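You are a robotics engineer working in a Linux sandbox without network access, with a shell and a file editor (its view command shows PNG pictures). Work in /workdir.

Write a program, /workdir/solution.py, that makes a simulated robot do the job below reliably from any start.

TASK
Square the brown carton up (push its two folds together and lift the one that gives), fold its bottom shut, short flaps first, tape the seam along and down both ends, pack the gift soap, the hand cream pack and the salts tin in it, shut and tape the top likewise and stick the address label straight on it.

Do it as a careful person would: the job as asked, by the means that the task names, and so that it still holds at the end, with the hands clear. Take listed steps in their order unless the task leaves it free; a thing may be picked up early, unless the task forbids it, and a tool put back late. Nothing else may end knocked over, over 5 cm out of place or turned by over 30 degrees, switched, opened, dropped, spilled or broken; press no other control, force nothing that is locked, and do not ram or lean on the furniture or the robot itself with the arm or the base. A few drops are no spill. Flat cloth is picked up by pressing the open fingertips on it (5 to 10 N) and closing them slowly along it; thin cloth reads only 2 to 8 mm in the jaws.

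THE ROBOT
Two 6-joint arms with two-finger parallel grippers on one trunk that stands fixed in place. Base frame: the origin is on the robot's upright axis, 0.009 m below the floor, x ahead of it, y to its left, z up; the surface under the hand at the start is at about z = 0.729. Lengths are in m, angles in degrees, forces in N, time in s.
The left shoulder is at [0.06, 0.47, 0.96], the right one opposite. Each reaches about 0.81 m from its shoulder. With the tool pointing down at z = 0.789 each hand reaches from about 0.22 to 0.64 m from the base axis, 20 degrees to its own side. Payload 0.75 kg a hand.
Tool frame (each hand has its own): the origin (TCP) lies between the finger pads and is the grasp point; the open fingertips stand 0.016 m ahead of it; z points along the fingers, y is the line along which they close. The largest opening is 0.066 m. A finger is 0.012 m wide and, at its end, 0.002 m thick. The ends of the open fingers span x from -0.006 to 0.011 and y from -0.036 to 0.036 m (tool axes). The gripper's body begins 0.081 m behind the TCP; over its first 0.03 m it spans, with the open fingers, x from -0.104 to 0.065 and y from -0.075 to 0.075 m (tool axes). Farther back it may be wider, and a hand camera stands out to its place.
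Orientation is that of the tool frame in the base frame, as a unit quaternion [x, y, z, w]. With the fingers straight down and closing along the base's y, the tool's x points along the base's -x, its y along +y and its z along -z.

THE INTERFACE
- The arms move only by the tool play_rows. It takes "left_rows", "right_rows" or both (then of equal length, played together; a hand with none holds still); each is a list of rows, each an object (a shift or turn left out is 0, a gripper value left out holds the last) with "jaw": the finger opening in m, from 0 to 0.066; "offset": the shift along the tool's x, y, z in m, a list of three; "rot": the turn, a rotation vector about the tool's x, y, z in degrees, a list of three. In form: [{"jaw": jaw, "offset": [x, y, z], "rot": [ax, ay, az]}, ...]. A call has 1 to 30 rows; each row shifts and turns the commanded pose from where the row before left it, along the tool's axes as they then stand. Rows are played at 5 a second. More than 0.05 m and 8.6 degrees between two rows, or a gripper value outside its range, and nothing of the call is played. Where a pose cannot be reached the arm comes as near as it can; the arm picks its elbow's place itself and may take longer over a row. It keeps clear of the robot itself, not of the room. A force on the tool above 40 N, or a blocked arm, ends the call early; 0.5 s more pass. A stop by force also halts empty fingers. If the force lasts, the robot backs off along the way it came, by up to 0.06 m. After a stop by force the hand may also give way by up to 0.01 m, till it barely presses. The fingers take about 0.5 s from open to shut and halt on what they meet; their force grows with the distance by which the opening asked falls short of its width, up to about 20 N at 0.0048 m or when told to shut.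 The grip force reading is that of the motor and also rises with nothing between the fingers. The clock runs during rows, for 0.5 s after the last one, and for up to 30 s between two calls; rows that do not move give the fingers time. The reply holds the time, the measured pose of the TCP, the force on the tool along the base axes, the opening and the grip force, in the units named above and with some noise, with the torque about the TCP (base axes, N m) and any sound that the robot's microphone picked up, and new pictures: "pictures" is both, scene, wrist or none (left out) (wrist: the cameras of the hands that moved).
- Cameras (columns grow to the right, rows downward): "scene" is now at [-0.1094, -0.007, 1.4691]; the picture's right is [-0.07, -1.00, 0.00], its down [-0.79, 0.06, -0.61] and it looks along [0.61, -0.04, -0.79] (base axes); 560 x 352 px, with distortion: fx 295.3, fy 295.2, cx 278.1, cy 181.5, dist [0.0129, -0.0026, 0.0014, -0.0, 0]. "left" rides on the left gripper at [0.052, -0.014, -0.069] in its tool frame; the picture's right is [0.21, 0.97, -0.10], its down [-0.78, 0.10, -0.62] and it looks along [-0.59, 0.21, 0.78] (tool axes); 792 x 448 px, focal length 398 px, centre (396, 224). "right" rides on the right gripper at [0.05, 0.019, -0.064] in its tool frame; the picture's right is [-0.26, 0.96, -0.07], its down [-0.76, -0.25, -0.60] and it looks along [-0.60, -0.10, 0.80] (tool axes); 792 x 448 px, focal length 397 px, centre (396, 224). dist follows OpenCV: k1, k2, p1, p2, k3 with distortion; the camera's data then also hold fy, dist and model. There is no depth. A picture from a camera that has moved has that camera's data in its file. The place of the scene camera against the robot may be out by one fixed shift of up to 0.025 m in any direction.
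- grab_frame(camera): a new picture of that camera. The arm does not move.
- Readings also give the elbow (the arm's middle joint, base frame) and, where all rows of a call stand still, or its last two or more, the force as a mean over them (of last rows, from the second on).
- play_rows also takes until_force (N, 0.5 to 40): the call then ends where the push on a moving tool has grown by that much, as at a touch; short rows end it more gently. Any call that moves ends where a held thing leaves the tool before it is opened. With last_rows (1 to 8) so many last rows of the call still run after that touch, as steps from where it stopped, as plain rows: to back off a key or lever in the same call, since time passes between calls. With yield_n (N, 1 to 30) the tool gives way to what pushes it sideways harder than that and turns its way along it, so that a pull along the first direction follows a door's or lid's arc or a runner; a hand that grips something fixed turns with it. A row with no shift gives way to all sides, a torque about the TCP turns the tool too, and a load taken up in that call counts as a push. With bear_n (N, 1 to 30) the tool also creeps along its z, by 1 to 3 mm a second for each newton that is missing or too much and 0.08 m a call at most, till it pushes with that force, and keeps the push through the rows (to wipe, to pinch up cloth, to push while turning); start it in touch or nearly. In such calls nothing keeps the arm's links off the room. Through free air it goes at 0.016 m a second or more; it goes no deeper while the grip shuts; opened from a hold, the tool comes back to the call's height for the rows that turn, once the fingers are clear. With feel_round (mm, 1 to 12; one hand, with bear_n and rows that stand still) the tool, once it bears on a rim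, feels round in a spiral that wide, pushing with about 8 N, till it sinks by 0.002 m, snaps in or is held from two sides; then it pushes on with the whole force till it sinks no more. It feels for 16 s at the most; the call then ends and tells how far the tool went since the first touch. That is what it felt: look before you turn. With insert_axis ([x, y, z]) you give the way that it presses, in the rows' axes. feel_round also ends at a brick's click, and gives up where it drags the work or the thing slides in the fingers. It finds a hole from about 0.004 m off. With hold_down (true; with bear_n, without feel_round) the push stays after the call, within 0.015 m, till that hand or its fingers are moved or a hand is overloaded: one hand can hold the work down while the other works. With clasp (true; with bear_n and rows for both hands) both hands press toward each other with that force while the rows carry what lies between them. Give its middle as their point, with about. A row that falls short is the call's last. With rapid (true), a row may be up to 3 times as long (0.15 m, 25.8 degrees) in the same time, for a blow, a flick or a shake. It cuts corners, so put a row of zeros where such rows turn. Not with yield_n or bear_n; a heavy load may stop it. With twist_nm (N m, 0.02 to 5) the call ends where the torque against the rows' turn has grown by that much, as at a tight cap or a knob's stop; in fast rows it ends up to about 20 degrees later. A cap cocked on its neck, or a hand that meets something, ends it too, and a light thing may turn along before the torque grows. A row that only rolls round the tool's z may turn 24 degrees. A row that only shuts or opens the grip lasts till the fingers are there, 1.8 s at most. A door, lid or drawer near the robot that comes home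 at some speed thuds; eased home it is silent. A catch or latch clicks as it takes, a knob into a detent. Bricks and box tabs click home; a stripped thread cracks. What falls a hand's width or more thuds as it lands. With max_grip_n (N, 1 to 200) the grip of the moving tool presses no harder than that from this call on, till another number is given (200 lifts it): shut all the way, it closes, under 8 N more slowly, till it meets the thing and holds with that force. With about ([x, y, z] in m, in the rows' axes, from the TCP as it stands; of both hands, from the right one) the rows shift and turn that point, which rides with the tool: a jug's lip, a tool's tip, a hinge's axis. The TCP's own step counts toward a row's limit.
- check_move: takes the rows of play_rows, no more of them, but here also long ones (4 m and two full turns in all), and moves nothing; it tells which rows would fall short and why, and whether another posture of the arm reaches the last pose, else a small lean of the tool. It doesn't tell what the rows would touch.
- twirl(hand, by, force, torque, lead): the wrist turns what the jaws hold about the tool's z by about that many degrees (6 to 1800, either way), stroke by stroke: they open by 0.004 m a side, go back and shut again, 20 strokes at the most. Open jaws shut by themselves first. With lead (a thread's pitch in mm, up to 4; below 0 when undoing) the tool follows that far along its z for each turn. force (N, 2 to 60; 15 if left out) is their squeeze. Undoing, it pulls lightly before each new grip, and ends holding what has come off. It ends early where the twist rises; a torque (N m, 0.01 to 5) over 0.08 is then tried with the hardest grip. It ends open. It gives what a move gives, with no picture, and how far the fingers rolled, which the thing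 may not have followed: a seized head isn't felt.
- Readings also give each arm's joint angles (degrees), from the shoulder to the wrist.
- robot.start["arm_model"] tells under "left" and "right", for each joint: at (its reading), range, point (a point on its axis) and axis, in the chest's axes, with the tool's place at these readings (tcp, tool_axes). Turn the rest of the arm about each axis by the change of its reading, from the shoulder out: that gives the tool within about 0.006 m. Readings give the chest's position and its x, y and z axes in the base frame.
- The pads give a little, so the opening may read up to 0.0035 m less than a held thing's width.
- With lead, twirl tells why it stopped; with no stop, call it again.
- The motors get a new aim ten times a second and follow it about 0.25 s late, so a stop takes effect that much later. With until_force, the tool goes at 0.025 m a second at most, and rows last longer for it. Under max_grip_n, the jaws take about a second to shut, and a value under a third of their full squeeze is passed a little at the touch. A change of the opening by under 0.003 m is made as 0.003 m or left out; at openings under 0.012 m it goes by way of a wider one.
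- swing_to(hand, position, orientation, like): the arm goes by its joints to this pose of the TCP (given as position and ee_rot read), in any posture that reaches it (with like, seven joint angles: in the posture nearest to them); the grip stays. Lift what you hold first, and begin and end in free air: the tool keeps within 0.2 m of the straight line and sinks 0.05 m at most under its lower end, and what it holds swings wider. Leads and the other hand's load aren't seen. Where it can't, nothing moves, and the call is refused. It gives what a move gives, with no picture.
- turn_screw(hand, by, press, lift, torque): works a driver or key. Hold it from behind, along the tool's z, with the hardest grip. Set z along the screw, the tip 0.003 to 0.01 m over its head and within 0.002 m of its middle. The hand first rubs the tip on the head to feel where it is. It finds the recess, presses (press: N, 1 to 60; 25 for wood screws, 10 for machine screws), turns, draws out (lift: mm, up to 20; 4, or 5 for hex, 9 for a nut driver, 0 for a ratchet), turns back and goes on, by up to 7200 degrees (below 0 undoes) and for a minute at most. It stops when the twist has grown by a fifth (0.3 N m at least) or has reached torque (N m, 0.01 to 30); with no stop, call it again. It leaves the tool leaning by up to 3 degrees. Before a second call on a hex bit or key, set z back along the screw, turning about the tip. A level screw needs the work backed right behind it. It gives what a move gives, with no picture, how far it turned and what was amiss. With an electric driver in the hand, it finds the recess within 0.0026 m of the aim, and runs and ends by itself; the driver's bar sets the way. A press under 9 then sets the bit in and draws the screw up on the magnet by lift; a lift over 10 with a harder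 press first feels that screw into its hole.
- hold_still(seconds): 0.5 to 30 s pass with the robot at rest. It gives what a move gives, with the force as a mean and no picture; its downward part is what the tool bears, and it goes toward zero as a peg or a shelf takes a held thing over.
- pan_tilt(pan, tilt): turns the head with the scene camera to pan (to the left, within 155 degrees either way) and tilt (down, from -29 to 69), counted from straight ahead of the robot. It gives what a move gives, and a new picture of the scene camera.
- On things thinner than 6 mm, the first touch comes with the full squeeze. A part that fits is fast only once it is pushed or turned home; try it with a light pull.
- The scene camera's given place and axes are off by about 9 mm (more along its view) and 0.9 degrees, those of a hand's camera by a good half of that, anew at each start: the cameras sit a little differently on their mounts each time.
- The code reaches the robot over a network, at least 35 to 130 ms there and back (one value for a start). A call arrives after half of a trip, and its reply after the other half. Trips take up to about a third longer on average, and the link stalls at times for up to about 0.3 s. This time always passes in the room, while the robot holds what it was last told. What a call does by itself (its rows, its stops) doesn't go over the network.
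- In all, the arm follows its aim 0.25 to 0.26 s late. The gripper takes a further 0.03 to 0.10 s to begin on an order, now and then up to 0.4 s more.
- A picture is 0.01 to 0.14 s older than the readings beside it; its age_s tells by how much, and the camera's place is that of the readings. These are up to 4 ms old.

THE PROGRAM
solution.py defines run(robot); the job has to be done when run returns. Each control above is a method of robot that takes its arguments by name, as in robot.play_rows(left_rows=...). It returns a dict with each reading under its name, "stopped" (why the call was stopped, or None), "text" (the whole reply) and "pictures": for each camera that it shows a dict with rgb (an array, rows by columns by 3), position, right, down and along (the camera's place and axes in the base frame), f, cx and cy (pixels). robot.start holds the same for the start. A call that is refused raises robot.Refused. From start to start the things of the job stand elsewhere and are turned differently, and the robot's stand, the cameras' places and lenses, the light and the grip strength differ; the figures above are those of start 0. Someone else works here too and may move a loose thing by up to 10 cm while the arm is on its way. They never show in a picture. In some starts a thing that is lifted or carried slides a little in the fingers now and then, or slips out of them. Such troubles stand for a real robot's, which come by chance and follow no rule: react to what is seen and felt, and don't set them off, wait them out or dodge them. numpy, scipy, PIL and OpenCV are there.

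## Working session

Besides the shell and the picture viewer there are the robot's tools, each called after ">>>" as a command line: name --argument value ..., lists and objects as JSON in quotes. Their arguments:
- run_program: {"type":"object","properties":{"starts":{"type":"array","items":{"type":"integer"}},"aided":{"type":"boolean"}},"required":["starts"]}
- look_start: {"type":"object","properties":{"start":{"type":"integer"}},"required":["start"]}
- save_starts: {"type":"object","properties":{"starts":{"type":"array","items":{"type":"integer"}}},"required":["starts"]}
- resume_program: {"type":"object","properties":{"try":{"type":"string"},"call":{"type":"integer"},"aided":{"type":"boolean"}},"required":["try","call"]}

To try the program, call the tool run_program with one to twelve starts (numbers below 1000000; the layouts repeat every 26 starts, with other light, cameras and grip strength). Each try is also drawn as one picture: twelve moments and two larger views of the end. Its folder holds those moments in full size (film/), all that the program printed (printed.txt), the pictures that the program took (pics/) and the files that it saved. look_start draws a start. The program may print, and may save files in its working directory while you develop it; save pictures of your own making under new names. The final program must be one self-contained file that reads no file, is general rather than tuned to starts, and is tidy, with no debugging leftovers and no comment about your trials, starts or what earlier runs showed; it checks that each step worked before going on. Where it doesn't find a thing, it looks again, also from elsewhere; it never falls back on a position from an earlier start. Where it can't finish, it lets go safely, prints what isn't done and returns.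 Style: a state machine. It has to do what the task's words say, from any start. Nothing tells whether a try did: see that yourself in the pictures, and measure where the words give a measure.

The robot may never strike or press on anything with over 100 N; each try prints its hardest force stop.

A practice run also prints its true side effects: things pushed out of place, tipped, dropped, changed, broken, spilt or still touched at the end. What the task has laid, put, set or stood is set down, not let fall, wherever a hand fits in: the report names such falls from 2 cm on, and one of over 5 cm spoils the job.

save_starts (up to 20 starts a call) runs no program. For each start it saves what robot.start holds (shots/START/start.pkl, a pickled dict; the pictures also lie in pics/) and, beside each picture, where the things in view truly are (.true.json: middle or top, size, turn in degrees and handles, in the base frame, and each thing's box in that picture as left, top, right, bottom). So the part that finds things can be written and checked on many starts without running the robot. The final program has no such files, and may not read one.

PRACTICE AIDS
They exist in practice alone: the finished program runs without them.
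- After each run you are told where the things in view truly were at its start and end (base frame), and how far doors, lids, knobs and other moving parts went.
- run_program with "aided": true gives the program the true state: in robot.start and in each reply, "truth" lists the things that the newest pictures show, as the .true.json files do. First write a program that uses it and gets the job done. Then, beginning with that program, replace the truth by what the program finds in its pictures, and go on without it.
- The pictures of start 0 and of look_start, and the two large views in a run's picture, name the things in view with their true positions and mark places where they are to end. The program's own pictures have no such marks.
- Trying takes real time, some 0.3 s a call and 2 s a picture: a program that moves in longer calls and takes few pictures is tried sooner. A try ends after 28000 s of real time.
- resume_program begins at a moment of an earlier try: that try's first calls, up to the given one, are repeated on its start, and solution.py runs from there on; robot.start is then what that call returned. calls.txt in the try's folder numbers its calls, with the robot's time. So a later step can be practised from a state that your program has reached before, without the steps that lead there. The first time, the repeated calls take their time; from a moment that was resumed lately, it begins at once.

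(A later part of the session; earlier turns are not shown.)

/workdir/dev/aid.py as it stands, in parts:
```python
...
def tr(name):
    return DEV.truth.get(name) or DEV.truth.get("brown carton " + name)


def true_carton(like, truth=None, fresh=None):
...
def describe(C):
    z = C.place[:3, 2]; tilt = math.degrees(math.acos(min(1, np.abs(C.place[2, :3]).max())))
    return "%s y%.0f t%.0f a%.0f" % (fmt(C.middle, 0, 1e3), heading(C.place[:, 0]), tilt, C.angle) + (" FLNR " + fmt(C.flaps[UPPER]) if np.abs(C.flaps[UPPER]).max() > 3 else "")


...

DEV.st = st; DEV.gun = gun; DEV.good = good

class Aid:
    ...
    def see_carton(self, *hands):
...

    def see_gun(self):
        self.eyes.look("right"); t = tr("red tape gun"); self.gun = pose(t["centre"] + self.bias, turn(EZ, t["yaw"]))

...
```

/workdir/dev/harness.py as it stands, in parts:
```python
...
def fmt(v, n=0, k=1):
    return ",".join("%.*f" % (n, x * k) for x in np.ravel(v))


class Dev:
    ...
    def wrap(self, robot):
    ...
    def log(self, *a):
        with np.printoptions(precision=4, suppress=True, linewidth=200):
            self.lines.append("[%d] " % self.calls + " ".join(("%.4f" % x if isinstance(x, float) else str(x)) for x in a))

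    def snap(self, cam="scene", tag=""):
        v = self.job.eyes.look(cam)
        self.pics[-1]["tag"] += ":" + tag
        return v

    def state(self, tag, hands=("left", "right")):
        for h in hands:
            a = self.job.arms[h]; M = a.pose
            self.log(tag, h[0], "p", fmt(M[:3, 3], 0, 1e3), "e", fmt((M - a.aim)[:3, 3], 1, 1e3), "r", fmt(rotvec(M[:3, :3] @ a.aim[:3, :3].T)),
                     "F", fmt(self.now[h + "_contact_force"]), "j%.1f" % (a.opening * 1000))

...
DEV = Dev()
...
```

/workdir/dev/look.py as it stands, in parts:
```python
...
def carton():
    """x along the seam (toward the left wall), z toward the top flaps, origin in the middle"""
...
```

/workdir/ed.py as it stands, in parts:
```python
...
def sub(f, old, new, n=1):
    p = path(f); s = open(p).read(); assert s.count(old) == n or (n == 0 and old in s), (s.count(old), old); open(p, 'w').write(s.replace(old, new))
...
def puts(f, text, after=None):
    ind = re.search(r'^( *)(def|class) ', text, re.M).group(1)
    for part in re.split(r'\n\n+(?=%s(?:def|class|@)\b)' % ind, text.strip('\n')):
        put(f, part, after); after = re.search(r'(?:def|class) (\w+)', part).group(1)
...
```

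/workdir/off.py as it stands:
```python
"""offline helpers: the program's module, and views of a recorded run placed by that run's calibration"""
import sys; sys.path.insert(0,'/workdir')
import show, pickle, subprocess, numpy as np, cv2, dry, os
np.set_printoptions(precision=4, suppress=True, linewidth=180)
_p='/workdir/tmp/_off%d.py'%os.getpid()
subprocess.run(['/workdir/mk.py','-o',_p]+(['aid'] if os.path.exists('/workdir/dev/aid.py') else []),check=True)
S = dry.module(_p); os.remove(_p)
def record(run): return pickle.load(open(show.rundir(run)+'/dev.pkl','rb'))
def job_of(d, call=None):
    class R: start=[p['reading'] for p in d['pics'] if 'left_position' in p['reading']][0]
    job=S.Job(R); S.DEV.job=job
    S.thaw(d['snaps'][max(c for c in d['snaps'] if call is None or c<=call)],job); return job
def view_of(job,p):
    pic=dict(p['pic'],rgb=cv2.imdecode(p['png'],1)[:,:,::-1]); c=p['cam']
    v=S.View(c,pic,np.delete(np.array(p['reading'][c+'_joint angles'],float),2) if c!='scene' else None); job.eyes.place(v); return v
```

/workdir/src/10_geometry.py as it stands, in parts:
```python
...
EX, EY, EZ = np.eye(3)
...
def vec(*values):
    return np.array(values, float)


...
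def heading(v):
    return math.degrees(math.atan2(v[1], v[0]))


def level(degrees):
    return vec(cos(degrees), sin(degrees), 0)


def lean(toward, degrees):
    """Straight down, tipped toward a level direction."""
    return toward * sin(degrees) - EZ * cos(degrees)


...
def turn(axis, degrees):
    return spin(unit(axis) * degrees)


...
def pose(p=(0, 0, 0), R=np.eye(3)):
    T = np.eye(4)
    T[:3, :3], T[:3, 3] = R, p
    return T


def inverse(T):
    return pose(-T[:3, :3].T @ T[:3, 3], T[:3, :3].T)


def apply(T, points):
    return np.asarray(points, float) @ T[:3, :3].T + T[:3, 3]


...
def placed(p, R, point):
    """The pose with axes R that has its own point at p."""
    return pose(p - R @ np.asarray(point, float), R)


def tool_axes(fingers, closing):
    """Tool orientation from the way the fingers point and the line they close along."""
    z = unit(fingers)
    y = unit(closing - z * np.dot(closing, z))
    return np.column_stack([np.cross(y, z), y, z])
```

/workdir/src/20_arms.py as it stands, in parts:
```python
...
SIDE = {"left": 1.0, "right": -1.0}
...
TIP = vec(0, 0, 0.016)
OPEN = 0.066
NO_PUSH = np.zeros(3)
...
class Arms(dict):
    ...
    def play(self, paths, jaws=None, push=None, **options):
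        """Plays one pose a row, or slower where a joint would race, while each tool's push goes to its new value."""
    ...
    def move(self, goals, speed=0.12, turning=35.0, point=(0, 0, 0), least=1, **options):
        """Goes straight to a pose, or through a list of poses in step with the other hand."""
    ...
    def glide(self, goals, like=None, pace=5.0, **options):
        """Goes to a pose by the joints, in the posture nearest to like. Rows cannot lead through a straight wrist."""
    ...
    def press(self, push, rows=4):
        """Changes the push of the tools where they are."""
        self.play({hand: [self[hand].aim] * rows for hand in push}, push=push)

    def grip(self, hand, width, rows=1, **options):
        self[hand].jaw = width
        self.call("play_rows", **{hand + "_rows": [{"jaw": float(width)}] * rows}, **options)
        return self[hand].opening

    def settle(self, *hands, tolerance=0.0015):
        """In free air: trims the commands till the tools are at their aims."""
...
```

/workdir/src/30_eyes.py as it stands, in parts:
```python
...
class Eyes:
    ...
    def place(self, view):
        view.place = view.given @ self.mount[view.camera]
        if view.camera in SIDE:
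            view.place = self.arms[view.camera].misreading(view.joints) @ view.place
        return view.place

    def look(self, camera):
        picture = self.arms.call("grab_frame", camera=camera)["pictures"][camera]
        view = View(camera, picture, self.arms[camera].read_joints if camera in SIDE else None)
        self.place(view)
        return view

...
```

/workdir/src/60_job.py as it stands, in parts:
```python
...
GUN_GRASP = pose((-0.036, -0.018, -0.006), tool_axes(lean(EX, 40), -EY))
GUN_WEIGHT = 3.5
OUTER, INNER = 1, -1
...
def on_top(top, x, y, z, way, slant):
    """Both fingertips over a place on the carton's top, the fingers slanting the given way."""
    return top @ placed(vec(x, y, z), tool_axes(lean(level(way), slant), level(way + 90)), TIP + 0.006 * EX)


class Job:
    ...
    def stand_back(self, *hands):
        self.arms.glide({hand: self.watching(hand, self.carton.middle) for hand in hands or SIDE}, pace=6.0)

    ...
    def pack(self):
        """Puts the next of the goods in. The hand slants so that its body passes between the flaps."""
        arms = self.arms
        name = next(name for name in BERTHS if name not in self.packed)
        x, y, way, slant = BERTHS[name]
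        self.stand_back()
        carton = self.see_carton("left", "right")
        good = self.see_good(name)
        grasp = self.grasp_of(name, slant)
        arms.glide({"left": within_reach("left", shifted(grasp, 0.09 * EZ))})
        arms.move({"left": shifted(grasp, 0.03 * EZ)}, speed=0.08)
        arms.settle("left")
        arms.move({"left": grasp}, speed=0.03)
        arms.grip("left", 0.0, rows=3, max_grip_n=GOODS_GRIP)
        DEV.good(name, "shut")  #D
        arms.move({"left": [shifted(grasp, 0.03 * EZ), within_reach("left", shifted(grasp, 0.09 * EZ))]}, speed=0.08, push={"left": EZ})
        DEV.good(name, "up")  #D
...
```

>>> resume_program --try "runs/068_start1" --call 526 --aided true

```text
start 1: the program ran to its end; ended at 871 s after 21 calls; force stops 0; side effects: parcel label is still touched; picture: runs/070_start1/film.png
truly, at the start (base frame, m): brown carton middle [0.419, 0.038, 0.722], turned -95.0 degrees; gift soap middle [0.273, 0.364, 0.741], turned 58.0 degrees; brown carton inside top [0.375, 0.042, 0.799], turned -95.0 degrees; hand cream pack middle [0.344, 0.342, 0.744], turned -108.0 degrees; salts tin middle [0.418, 0.321, 0.748], turned 140.0 degrees; address label middle [0.447, -0.451, 0.804], turned -88.0 degrees; order tray middle [0.355, 0.344, 0.726], turned -114.0 degrees; brown carton back bottom flap middle [0.319, -0.104, 0.731], turned to 0.0 degrees (shut 90.0, open 0.0); carton leaflet middle [0.697, 0.323, 0.853], turned -83.0 degrees; brown carton back wall middle [0.407, -0.111, 0.731], turned to 178.0 degrees (shut 90.0, open 0.0); brown carton front bottom flap middle [0.331, 0.045, 0.722], turned to 0.0 degrees (shut 90.0, open 0.0); brown carton left bottom flap middle [0.338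, 0.08, 0.729], turned to 0.0 degrees (shut 90.0, open 0.0); brown carton left wall middle [0.422, 0.073, 0.729], turned to 2.0 degrees (shut 90.0, open 0.0); brown carton left top flap middle [0.507, 0.066, 0.729], turned to 0.0 degrees (shut 90.0, open 0.0); brown carton back top flap middle [0.496, -0.118, 0.731], turned to 0.0 degrees (shut 90.0, open 0.0); brown carton front top flap middle [0.508, 0.031, 0.722], turned to 0.0 degrees (shut 90.0, open 0.0)
truly, at the end (base frame, m): address label middle [0.409, -0.453, 0.903], turned -86.0 degrees; label feeder middle [0.473, -0.45, 0.766], turned -88.0 degrees; tape board middle [0.44, -0.381, 0.724], turned -88.0 degrees; red tape gun middle [0.446, -0.306, 0.757], turned -3.0 degrees; order tray middle [0.355, 0.344, 0.726], turned -114.0 degrees; brown carton left top flap middle [0.33, 0.018, 0.82], turned to 90.0 degrees (shut 90.0, open 0.0); brown carton front top flap middle [0.41, 0.022, 0.823], turned to 90.3 degrees (shut 90.0, open 0.0); brown carton left wall middle [0.295, 0.033, 0.773], turned to 87.4 degrees (shut 90.0, open 0.0); brown carton back top flap middle [0.382, -0.051, 0.823], turned to 90.3 degrees (shut 90.0, open 0.0); brown carton back wall middle [0.366, -0.085, 0.773], turned to 92.6 degrees (shut 90.0, open 0.0)
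truly, parts that move: brown carton back bottom flap turns from 90 (shut) to 0 (open) degrees: 0 at the start, 0 to 90 on the way, 90 at the end; brown carton back wall turns from 90 (shut) to 0 (open) degrees: 178 at the start, 92.6 to 178 on the way, 92.6 at the end; brown carton front bottom flap turns from 90 (shut) to 0 (open) degrees: 0 at the start, 0 to 0 on the way, 0 at the end; brown carton left bottom flap turns from 90 (shut) to 0 (open) degrees: 0 at the start, 0 to 0 on the way, 0 at the end; brown carton left wall turns from 90 (shut) to 0 (open) degrees: 2 at the start, 2 to 87.4 on the way, 87.4 at the end; brown carton left top flap turns from 90 (shut) to 0 (open) degrees: 0 at the start, 0 to 90 on the way, 90 at the end; brown carton back top flap turns from 90 (shut) to 0 (open) degrees: 0 at the start, 0 to 90.3 on the way, 90.3 at the end; brown carton front top flap turns from 90 (shut) to 0 (open) degrees: 0 at the start, 0 to 90.3 on the way, 90.3 at the end
```

```bash
cd /workdir && ./lg l 190; ./show.py l -c 3 -s 0.6 --crop 300,100,560,247
```

```text
526 == x t=838
531 -37,35,132,82,71,-76 -37,35,132,-98,-71,104 -37,35,132,82,71,104 -37,35,132,-98,-71,-76
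535 settle r p 371,-519,814 e 0.5,-0.4,-0.7 r -0,-0,-0 F 4,-3,-9 j30.1
540  r p 394,-486,813 e 1.4,-0.8,2.2 r -0,-1,0 F 2,-3,5 j0.2
540 {'name': 'address label', 'centre': [0.447, -0.451, 0.81], 'size': [0.076, 0.114, 0.0], 'yaw': -88.0, 'tilt': 0, 'foot_top_z': [0.803, 0.817]}
542 {'name': 'address label', 'centre': [0.437, -0.451, 0.815], 'size': [0.076, 0.114, 0.0], 'yaw': -88.0, 'tilt': 8, 'foot_top_z': [0.803, 0.827]}
544 {'name': 'address label', 'centre': [0.423, -0.453, 0.83], 'size': [0.076, 0.114, 0.0], 'yaw': -86.0, 'tilt': 25, 'foot_top_z': [0.803, 0.857]}
546 {'name': 'address label', 'centre': [0.409, -0.453, 0.903], 'size': [0.076, 0.114, 0.0], 'yaw': -86.0, 'tilt': 30, 'foot_top_z': [0.871, 0.935]}
```

View /workdir/tmp/a.png

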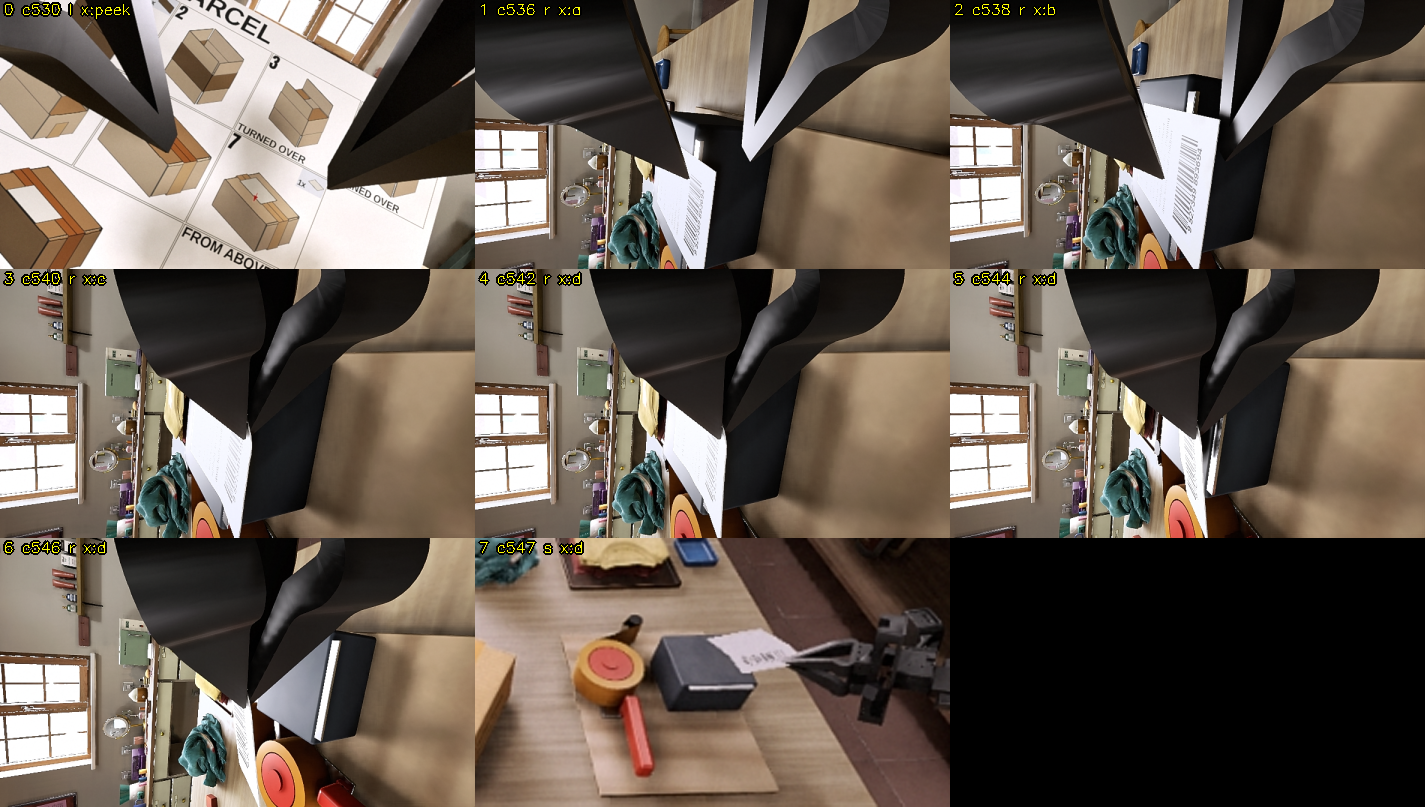

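```bash
cd /workdir && ./py - <<'E'
from off import *
d=record(70); j=job_of(d); v=view_of(j,d['pics'][0] if d['pics'][0]['call']==530 else [p for p in d['pics'] if p['call']==530][0])
im=v.rgb[::-1,::-1] if v.place[2,1]>0 else v.rgb
a=cv2.resize(im[230:448,330:560],None,fx=3,fy=3,interpolation=cv2.INTER_CUBIC); b=cv2.resize(im[230:448,0:230],None,fx=3,fy=3,interpolation=cv2.INTER_CUBIC)
cv2.imwrite('tmp/a.png',np.hstack([b,a])[:,:,::-1])
E
```

```text
(no output)
```

View /workdir/tmp/a.png

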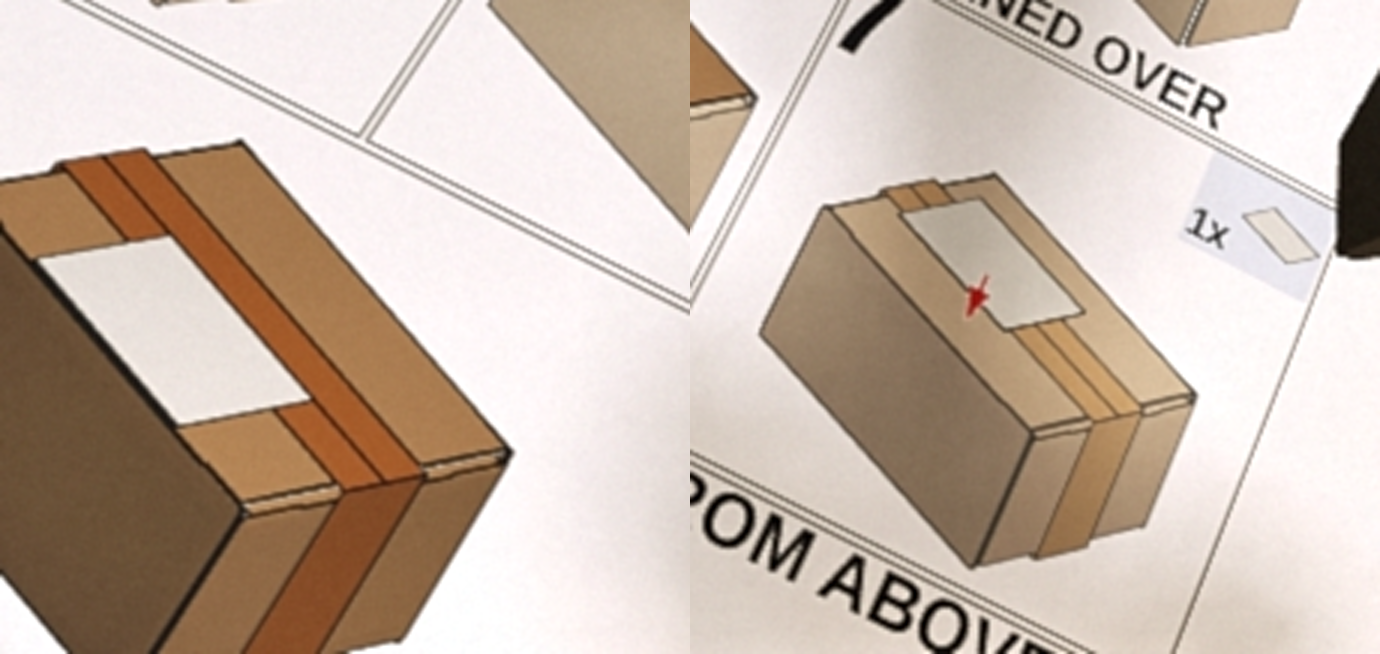

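```bash
cd /workdir && ./py - <<'E'
from ed import *
sub(60,'''GUN_WEIGHT =''','''LABEL_PINCH, LABEL_PLACE = vec(-0.047, -0.02, 0), vec(0.005, -0.032, 0)
GUN_WEIGHT =''')
puts(60,'''
    def take_label(self):
        """Pinches the corner that overhangs the feeder and peels the label off."""
        arms = self.arms
        label = self.see_label()
        at = lambda back, shift=0: label @ placed(LABEL_PINCH + shift - back * level(55), tool_axes(lean(level(55), 72), EZ), TIP)
        arms.glide({"right": at(0.05, 0.08 * EZ)}, jaws={"right": 0.03})
        arms.move({"right": at(0.04, 0.004 * EZ)}, speed=0.06)
        arms.settle("right")
        arms.move({"right": at(0)}, speed=0.03)
        arms.grip("right", 0.0, rows=3)
        arms.move({"right": [at(0, shift) for shift in ((-0.01, 0, 0.01), (-0.02, 0, 0.04), (-0.02, 0, 0.12))]}, speed=0.04)
        DEV.label("up")  #D
        return "lay_label"

    def lay_label(self):
        """Lays the label along the right flap, far end first; the left hand holds it while the right one lets go."""
        arms = self.arms
        self.stand_back("left")
        top = self.see_carton("left").top()
        x, y, _ = LABEL_PLACE

        def at(up, pitch, back=0.0):
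            return top @ placed(LABEL_PLACE + LABEL_PINCH + up * EZ - back * level(55), turn(EY, pitch) @ tool_axes(level(55), EZ), TIP)

        arms.glide({"right": at(0.11, 12, 0.1)})
        arms.move({"right": [at(0.09, 12), at(0.06, 10)]}, speed=0.06)
        arms.settle("right")
        DEV.label("hover")  #D
        arms.move({"right": at(0.035, 10, -0.003)}, speed=0.02)
        DEV.label("touch")  #D
        arms.move({"right": at(0.012, 20)}, speed=0.02)
        DEV.label("low"); DEV.state("", ["right"])  #D
        arms.glide({"left": on_top(top, x + 0.045, y, 0.08, -100, 35)}, jaws={"left": 0.0})
        arms.move({"left": on_top(top, x + 0.045, y, 0, -100, 35)}, speed=0.04)
        arms.press({"left": -6 * EZ})
        DEV.label("press")  #D
        arms.move({"left": on_top(top, x - 0.005, y, 0, -100, 35)}, speed=0.02)
        DEV.label("wiped"); DEV.state("")  #D
        arms.play({"right": [at(0.019, 20)] * 3}, jaws={"right": 0.016})
        DEV.label("open")  #D
        arms.move({"right": at(0.014, 20, 0.04)}, speed=0.015)
        DEV.label("out")  #D
        arms.move({"right": at(0.1, 20, 0.1)}, jaws={"right": OPEN})
        arms.move({"left": on_top(top, x - 0.06, y, 0, -100, 35)}, speed=0.02)
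        DEV.label("done")  #D
        arms.move({"left": on_top(top, x - 0.06, y + 0.03, 0.08, -100, 35)}, speed=0.06, push={"left": NO_PUSH}, jaws={"left": OPEN})
        self.stand_back()
        DEV.label("end")  #D
        return None
''',after='grasp_of')
sub(60,'''    def take_label(''','''    # ------------------------------------------------------------ the label

    def take_label(''')
sub('dev/aid.py','''    def see_gun(self):''','''    def see_label(self):
        self.eyes.look("scene"); t = tr("address label")
        return pose(t["centre"] + self.bias, turn(EZ, wrap(t["yaw"] + 90, 180)))

    def see_gun(self):''')
sub('dev/aid.py','''DEV.st = st;''','''def label(tag):
    job = DEV.job; DEV.snap("scene", tag); t = tr("address label"); top = job.carton.top()
    DEV.log(tag, fmt(apply(inverse(top), t["centre"] + job.bias), 0, 1e3), "yaw %.0f" % wrap(t["yaw"] + 90 - heading(top[:, 0]), 180), "tilt", t.get("tilt"), "z", fmt(t["foot_top_z"] + job.bias[2] - top[2, 3], 0, 1e3), describe(true_carton(job.carton))[:17])
    for h in SIDE: DEV.snap(h, tag)


DEV.label = label; DEV.st = st;''')
E
./mk.py -r 68 take_label --dry aid
```

```text
resume runs/068_start1 526
dry  553 lay_label [553] TROUBLE lay_label:1085 glide:314 posture:217 Trouble('the left arm cannot reach [ 0.43  -0.062  0.923]')
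```

```bash
cd /workdir && wc -l src/*.py dev/*.py *.py && cat src/10_geometry.py src/20_arms.py
```

```text
   102 src/10_geometry.py
   244 src/20_arms.py
   186 src/30_eyes.py
    55 src/40_things.py
   514 src/60_job.py
   115 dev/aid.py
    89 dev/devtools.py
   137 dev/harness.py
   108 dev/kin.py
   122 dev/look.py
   155 dev/motion.py
    11 dev/nocal.py
     9 dev/peek.py
    17 dev/x.py
    25 dev/x1.py
    43 dev/x2.py
    17 dev/x3.py
    33 dev/x_flip.py
    33 dev/x_stroke.py
    11 dq.py
    65 dry.py
    31 ed.py
    29 mk.py
    15 off.py
    11 rec.py
    36 show.py
  1357 solution.py
    11 trk.py
  3581 total
"""Makes up a gift parcel: squares, closes and tapes a carton, packs it, shuts it and labels it."""
import collections
import itertools
import math

import cv2
import numpy as np
from scipy import ndimage, optimize, sparse, spatial
from scipy.sparse.csgraph import connected_components
from scipy.spatial.transform import Rotation

# ---------------------------------------------------------------- geometry

EX, EY, EZ = np.eye(3)


class Trouble(Exception):
    """A step cannot go on as it is."""


def vec(*values):
    return np.array(values, float)


def unit(v):
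    return np.asarray(v, float) / np.linalg.norm(v)


def sin(degrees):
    return math.sin(math.radians(degrees))


def cos(degrees):
    return math.cos(math.radians(degrees))


def wrap(degrees, period=360.0):
    return (degrees + period / 2) % period - period / 2


def heading(v):
    return math.degrees(math.atan2(v[1], v[0]))


def level(degrees):
    return vec(cos(degrees), sin(degrees), 0)


def lean(toward, degrees):
    """Straight down, tipped toward a level direction."""
    return toward * sin(degrees) - EZ * cos(degrees)


def spin(vector):
    """Rotation matrix of a rotation vector in degrees."""
    return cv2.Rodrigues(np.radians(np.asarray(vector, float)))[0]


def turn(axis, degrees):
    return spin(unit(axis) * degrees)


def rotvec(R):
    return np.degrees(Rotation.from_matrix(R).as_rotvec())


def pose(p=(0, 0, 0), R=np.eye(3)):
    T = np.eye(4)
    T[:3, :3], T[:3, 3] = R, p
    return T


def inverse(T):
    return pose(-T[:3, :3].T @ T[:3, 3], T[:3, :3].T)


def apply(T, points):
    return np.asarray(points, float) @ T[:3, :3].T + T[:3, 3]


def shifted(T, by):
    return pose(T[:3, 3] + by, T[:3, :3])


def between(A, B, share, point=(0, 0, 0)):
    """A pose on the way from A to B, on which a point that rides with them goes straight."""
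    R = A[:3, :3] @ spin(rotvec(A[:3, :3].T @ B[:3, :3]) * share)
    return placed((1 - share) * apply(A, point) + share * apply(B, point), R, point)


def placed(p, R, point):
    """The pose with axes R that has its own point at p."""
    return pose(p - R @ np.asarray(point, float), R)


def tool_axes(fingers, closing):
    """Tool orientation from the way the fingers point and the line they close along."""
    z = unit(fingers)
    y = unit(closing - z * np.dot(closing, z))
    return np.column_stack([np.cross(y, z), y, z])


# ---------------------------------------------------------------- the arms

SIDE = {"left": 1.0, "right": -1.0}
OTHER = {"left": "right", "right": "left"}
UPPER_ARM, UPPER_BEND, FOREARM, HAND = math.hypot(0.3, 0.06), math.atan2(0.06, 0.3), 0.3, 0.2
JOINT_RANGE = np.array([[-175, 175], [-104, 70], [2, 178], [-175, 175], [-105, 126], [-175, 175]], float)
JOINT_DRAG = vec(0.12, 0.55, 0.35, 0.15, 0.26, 0.22)  # degrees by which friction holds a joint back
JOINT_GIVE = vec(0.75, 0.2, 0.25, 1.5, 0.7, 5.0)  # degrees that a joint gives for each N m
USUAL_POSTURE = vec(0, 0, 90, 0, 120, 0)
TIP = vec(0, 0, 0.016)
OPEN = 0.066
NO_PUSH = np.zeros(3)


def shoulder(hand):
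    return vec(0.06, 0.47 * SIDE[hand], 0.9602)


def linkage(hand, q):
    """Tool pose, joint axes and a point on each axis, for six joint angles."""
    s = -SIDE[hand]
    waist = turn(EZ, s * q[0])
    fore = waist @ turn(EY, q[1] + q[2])
    rolled = fore @ turn(EZ, s * q[3])
    R = rolled @ turn(EY, q[4]) @ turn(EZ, s * q[5])
    elbow = shoulder(hand) + waist @ turn(EY, q[1]) @ vec(0.06, 0, 0.3)
    wrist = elbow + FOREARM * fore[:, 2]
    axes = np.array([s * EZ, waist[:, 1], waist[:, 1], s * fore[:, 2], rolled[:, 1], s * R[:, 2]])
    return pose(wrist + HAND * R[:, 2], R), axes, np.array([shoulder(hand)] * 2 + [elbow] + [wrist] * 3)


def forward(hand, q):
    return linkage(hand, q)[0]


def postures(hand, T, margin=0.0):
    """The sets of joint angles (elbow up) that reach a tool pose."""
    s = -SIDE[hand]
    w = T[:3, 3] - HAND * T[:3, 2] - shoulder(hand)
    d = np.linalg.norm(w)
    if not 0.1 < d < UPPER_ARM + FOREARM - 0.003:
        return []
    slant = math.atan2(math.hypot(w[0], w[1]), w[2])
    upper = slant - math.acos((UPPER_ARM ** 2 + d * d - FOREARM ** 2) / (2 * UPPER_ARM * d))
    fore = slant + math.acos((FOREARM ** 2 + d * d - UPPER_ARM ** 2) / (2 * FOREARM * d))
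    arm = [s * heading(w), math.degrees(upper - UPPER_BEND), math.degrees(fore - upper + UPPER_BEND)]
    M = (turn(EZ, heading(w)) @ turn(EY, math.degrees(fore))).T @ T[:3, :3]
    bend = math.degrees(math.acos(np.clip(M[2, 2], -1, 1)))
    a, b = heading(M[:, 2]), heading((-M[2, 0], M[2, 1]))
    both = vec(*arm, s * a, bend, s * b), vec(*arm, s * wrap(a + 180), -bend, s * wrap(b + 180))
    return [q for q in both if joint_margin(q) > margin]


def joint_margin(q):
    return min((q - JOINT_RANGE[:, 0]).min(), (JOINT_RANGE[:, 1] - q).min())


def within_reach(hand, T, point=TIP, reach=0.58):
    """The pose, leant about a point of the tool toward the shoulder as far as the arm needs it."""
    p = apply(T, point)
    for _ in range(90):
        wrist = T[:3, 3] - HAND * T[:3, 2]
        if np.linalg.norm(wrist - shoulder(hand)) < reach:
            break
        T = placed(p, turn(np.cross(wrist - p, shoulder(hand) - p), 1) @ T[:3, :3], point)
    return T


def joint_sag(hand, q, push):
    """How far each joint gives under the arm's weight and the tool's push (force and torque)."""
    T, axes, points = linkage(hand, q)
    masses = (0.7, points[2], 2), (1.5, points[3], 3), (1.0, points[3] + 0.1 * T[:3, 2], 6), (-1.0, points[3], 3)
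    weight = sum(m * np.cross(axes, p - points)[:, 2] * (np.arange(6) < n) for m, p, n in masses)
    torque = np.cross(axes, T[:3, 3] - points) @ push[:3] + axes @ push[3:]
    return -weight * vec(0, 1.36, 0.9, 5, 2.5, 0) - JOINT_GIVE * torque


class Arm:
    """What is known of one arm: its readings, its aim and the command that leads it there."""

    def __init__(self, hand, reading):
        self.hand = hand
        self.zero = np.zeros(6)  # true joint angles less the readings
        self.base = np.eye(4)  # how the whole arm leans about its shoulder
        self.drag, self.push, self.trim = np.zeros((3, 6))
        self.read(reading)
        self.jaw = self.opening
        self.restart()

    def read(self, reply):
        field = lambda name: reply[f"{self.hand}_{name}"]
        self.read_joints = np.delete(np.array(field("joint angles"), float), 2)
        self.read_pose = pose(field("position"), Rotation.from_quat(field("ee_rot")).as_matrix())
        self.opening = field("opening")

    def restart(self):
        """Takes the place where the arm stands for its aim."""
        self.aim, self.aim_joints, self.command = self.pose, self.joints, self.read_pose
        self.drag, self.push = np.zeros((2, 6))

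    @property
    def joints(self):
        return self.read_joints + self.zero

    @property
    def pose(self):
        return self.misreading(self.read_joints) @ self.read_pose

    def reach(self, q):
        return self.base @ forward(self.hand, q)

    def posture(self, T, like):
        options = postures(self.hand, inverse(self.base) @ T)
        if not options:
            raise Trouble(f"the {self.hand} arm cannot reach {np.round(T[:3, 3], 3)}")
        return min(options, key=lambda q: np.abs(q - like).sum())

    def misreading(self, read_joints):
        """Takes the tool, and all that rides on it, from where it is read to where it is."""
        return self.reach(read_joints + self.zero) @ inverse(forward(self.hand, read_joints))

    def lead(self, q):
        """The joint angles to command so that the joints come to rest at q."""
        self.drag = np.clip(self.drag + 4 * (q - self.aim_joints), -JOINT_DRAG, JOINT_DRAG)
        self.aim, self.aim_joints = self.reach(q), q
        return q - self.zero + self.drag + self.trim - joint_sag(self.hand, q, self.push)

    def plan(self, path):
        """The joint angles from the present aim on through the poses."""
        plan = [self.aim_joints]
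        for T in path:
            plan.append(self.posture(T, plan[-1]))
        return np.array(plan)

    def row(self, q, push):
        self.push = push
        before, self.command = self.command, forward(self.hand, self.lead(q))
        step = inverse(before) @ self.command
        return {"offset": step[:3, 3].tolist(), "rot": rotvec(step[:3, :3]).tolist()}


class Arms(dict):
    """Both arms, moved to absolute tool poses. Arguments for the hands are dicts by hand."""

    def __init__(self, robot):
        super().__init__({hand: Arm(hand, robot.start) for hand in SIDE})
        self.robot = robot
        self.heard = ""

    def call(self, control, **arguments):
        try:
            reply = getattr(self.robot, control)(**arguments)
        except self.robot.Refused as refusal:
            raise Trouble(str(refusal)) from refusal
        for hand, arm in self.items():
            if hand + "_position" in reply:
                arm.read(reply)
        self.heard += str(reply.get("heard") or "")
        return reply

    def wait(self, seconds):
        self.call("hold_still", seconds=seconds)

    def swing(self, hand, T, like=USUAL_POSTURE):
        """A move through free air, after which the command is known afresh."""
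        arm = self[hand]
        arm.trim = np.zeros(6)
        q = arm.lead(arm.posture(T, like))
        arm.command = forward(hand, q)
        self.call("swing_to", hand=hand, position=arm.command[:3, 3].tolist(), like=np.insert(q, 2, 0).tolist(),
                  orientation=Rotation.from_matrix(arm.command[:3, :3]).as_quat().tolist())

    def play(self, paths, jaws=None, push=None, **options):
        """Plays one pose a row, or slower where a joint would race, while each tool's push goes to its new value."""
        count = max(map(len, paths.values()))
        plans = {hand: self[hand].plan(list(path) + [path[-1]] * (count - len(path))) for hand, path in paths.items()}
        parts = 1 + np.abs(np.diff(np.hstack(list(plans.values())), axis=0)).max(1).astype(int) // 14
        moments = np.concatenate([k + np.arange(1, n + 1) / n for k, n in enumerate(parts)])
        steps = {}
        for hand, plan in plans.items():
            start, goal = self[hand].push, np.r_[(push or {}).get(hand, self[hand].push), NO_PUSH][:6]
            steps[hand] = [(vec(*[np.interp(t, range(count + 1), q) for q in plan.T]), start + (goal - start) * t / count) for t in moments]
        for first in range(0, len(moments), 30):
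            rows = {hand + "_rows": [self[hand].row(*step) for step in steps[hand][first:first + 30]] for hand in paths}
            for hand, width in (jaws or {}).items():
                if width != self[hand].jaw:
                    rows[hand + "_rows"][0]["jaw"] = self[hand].jaw = float(width)
            reply = self.call("play_rows", **rows, **options)
            stop = reply["stopped"] or next((key for key in reply if "out of reach" in key), None)
            if stop:
                for hand in paths:
                    self[hand].restart()
                raise Trouble(stop)

    def move(self, goals, speed=0.12, turning=35.0, point=(0, 0, 0), least=1, **options):
        """Goes straight to a pose, or through a list of poses in step with the other hand."""
        goals = {hand: [g] if isinstance(g, np.ndarray) else list(g) for hand, g in goals.items()}
        at = {hand: self[hand].aim for hand in goals}
        paths = {hand: [] for hand in goals}
        for k in range(max(map(len, goals.values()))):
            to = {hand: g[min(k, len(g) - 1)] for hand, g in goals.items()}
            steps = [inverse(at[hand]) @ to[hand] for hand in goals]
            seconds = max(max(np.linalg.norm(s[:3, 3]) / speed, np.linalg.norm(rotvec(s[:3, :3])) / turning) for s in steps)
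            count = max(least, math.ceil(5 * seconds - 1e-6))
            for hand in goals:
                paths[hand] += [between(at[hand], to[hand], (i + 1) / count, point) for i in range(count)]
            at = to
        self.play(paths, **options)

    def glide(self, goals, like=None, pace=5.0, **options):
        """Goes to a pose by the joints, in the posture nearest to like. Rows cannot lead through a straight wrist."""
        ends = {hand: self[hand].posture(T, (like or {}).get(hand, USUAL_POSTURE)) for hand, T in goals.items()}
        for hand, end in ends.items():
            self[hand].trim = np.zeros(6)
            if np.abs(np.linspace(self[hand].aim_joints[4], end[4])).min() < 12:
                self.swing(hand, goals[hand], end)
        count = max(math.ceil(np.linalg.norm(q - self[hand].aim_joints) / pace) for hand, q in ends.items()) + 1
        self.play({hand: [self[hand].reach(q) for q in np.linspace(self[hand].aim_joints, end, count + 1)[1:]]
                   for hand, end in ends.items()}, **options)

    def press(self, push, rows=4):
        """Changes the push of the tools where they are."""
        self.play({hand: [self[hand].aim] * rows for hand in push}, push=push)

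    def grip(self, hand, width, rows=1, **options):
        self[hand].jaw = width
        self.call("play_rows", **{hand + "_rows": [{"jaw": float(width)}] * rows}, **options)
        return self[hand].opening

    def settle(self, *hands, tolerance=0.0015):
        """In free air: trims the commands till the tools are at their aims."""
        for _ in range(3):
            off = [self[hand] for hand in hands if np.linalg.norm((self[hand].pose - self[hand].aim)[:3, 3]) > tolerance]
            if not off:
                break
            for arm in off:
                error = arm.aim_joints - arm.joints
                turned = (error * arm.drag < 0) & (np.abs(error) > 0.1)
                arm.trim = arm.trim + np.where(error * arm.drag > 0, error, 0)
                arm.drag = np.where(turned, 0.8 * np.sign(error) * JOINT_DRAG, arm.drag)
            self.play({arm.hand: [arm.aim] * 2 for arm in off})
        DEV.state("settle", hands)  #D
```

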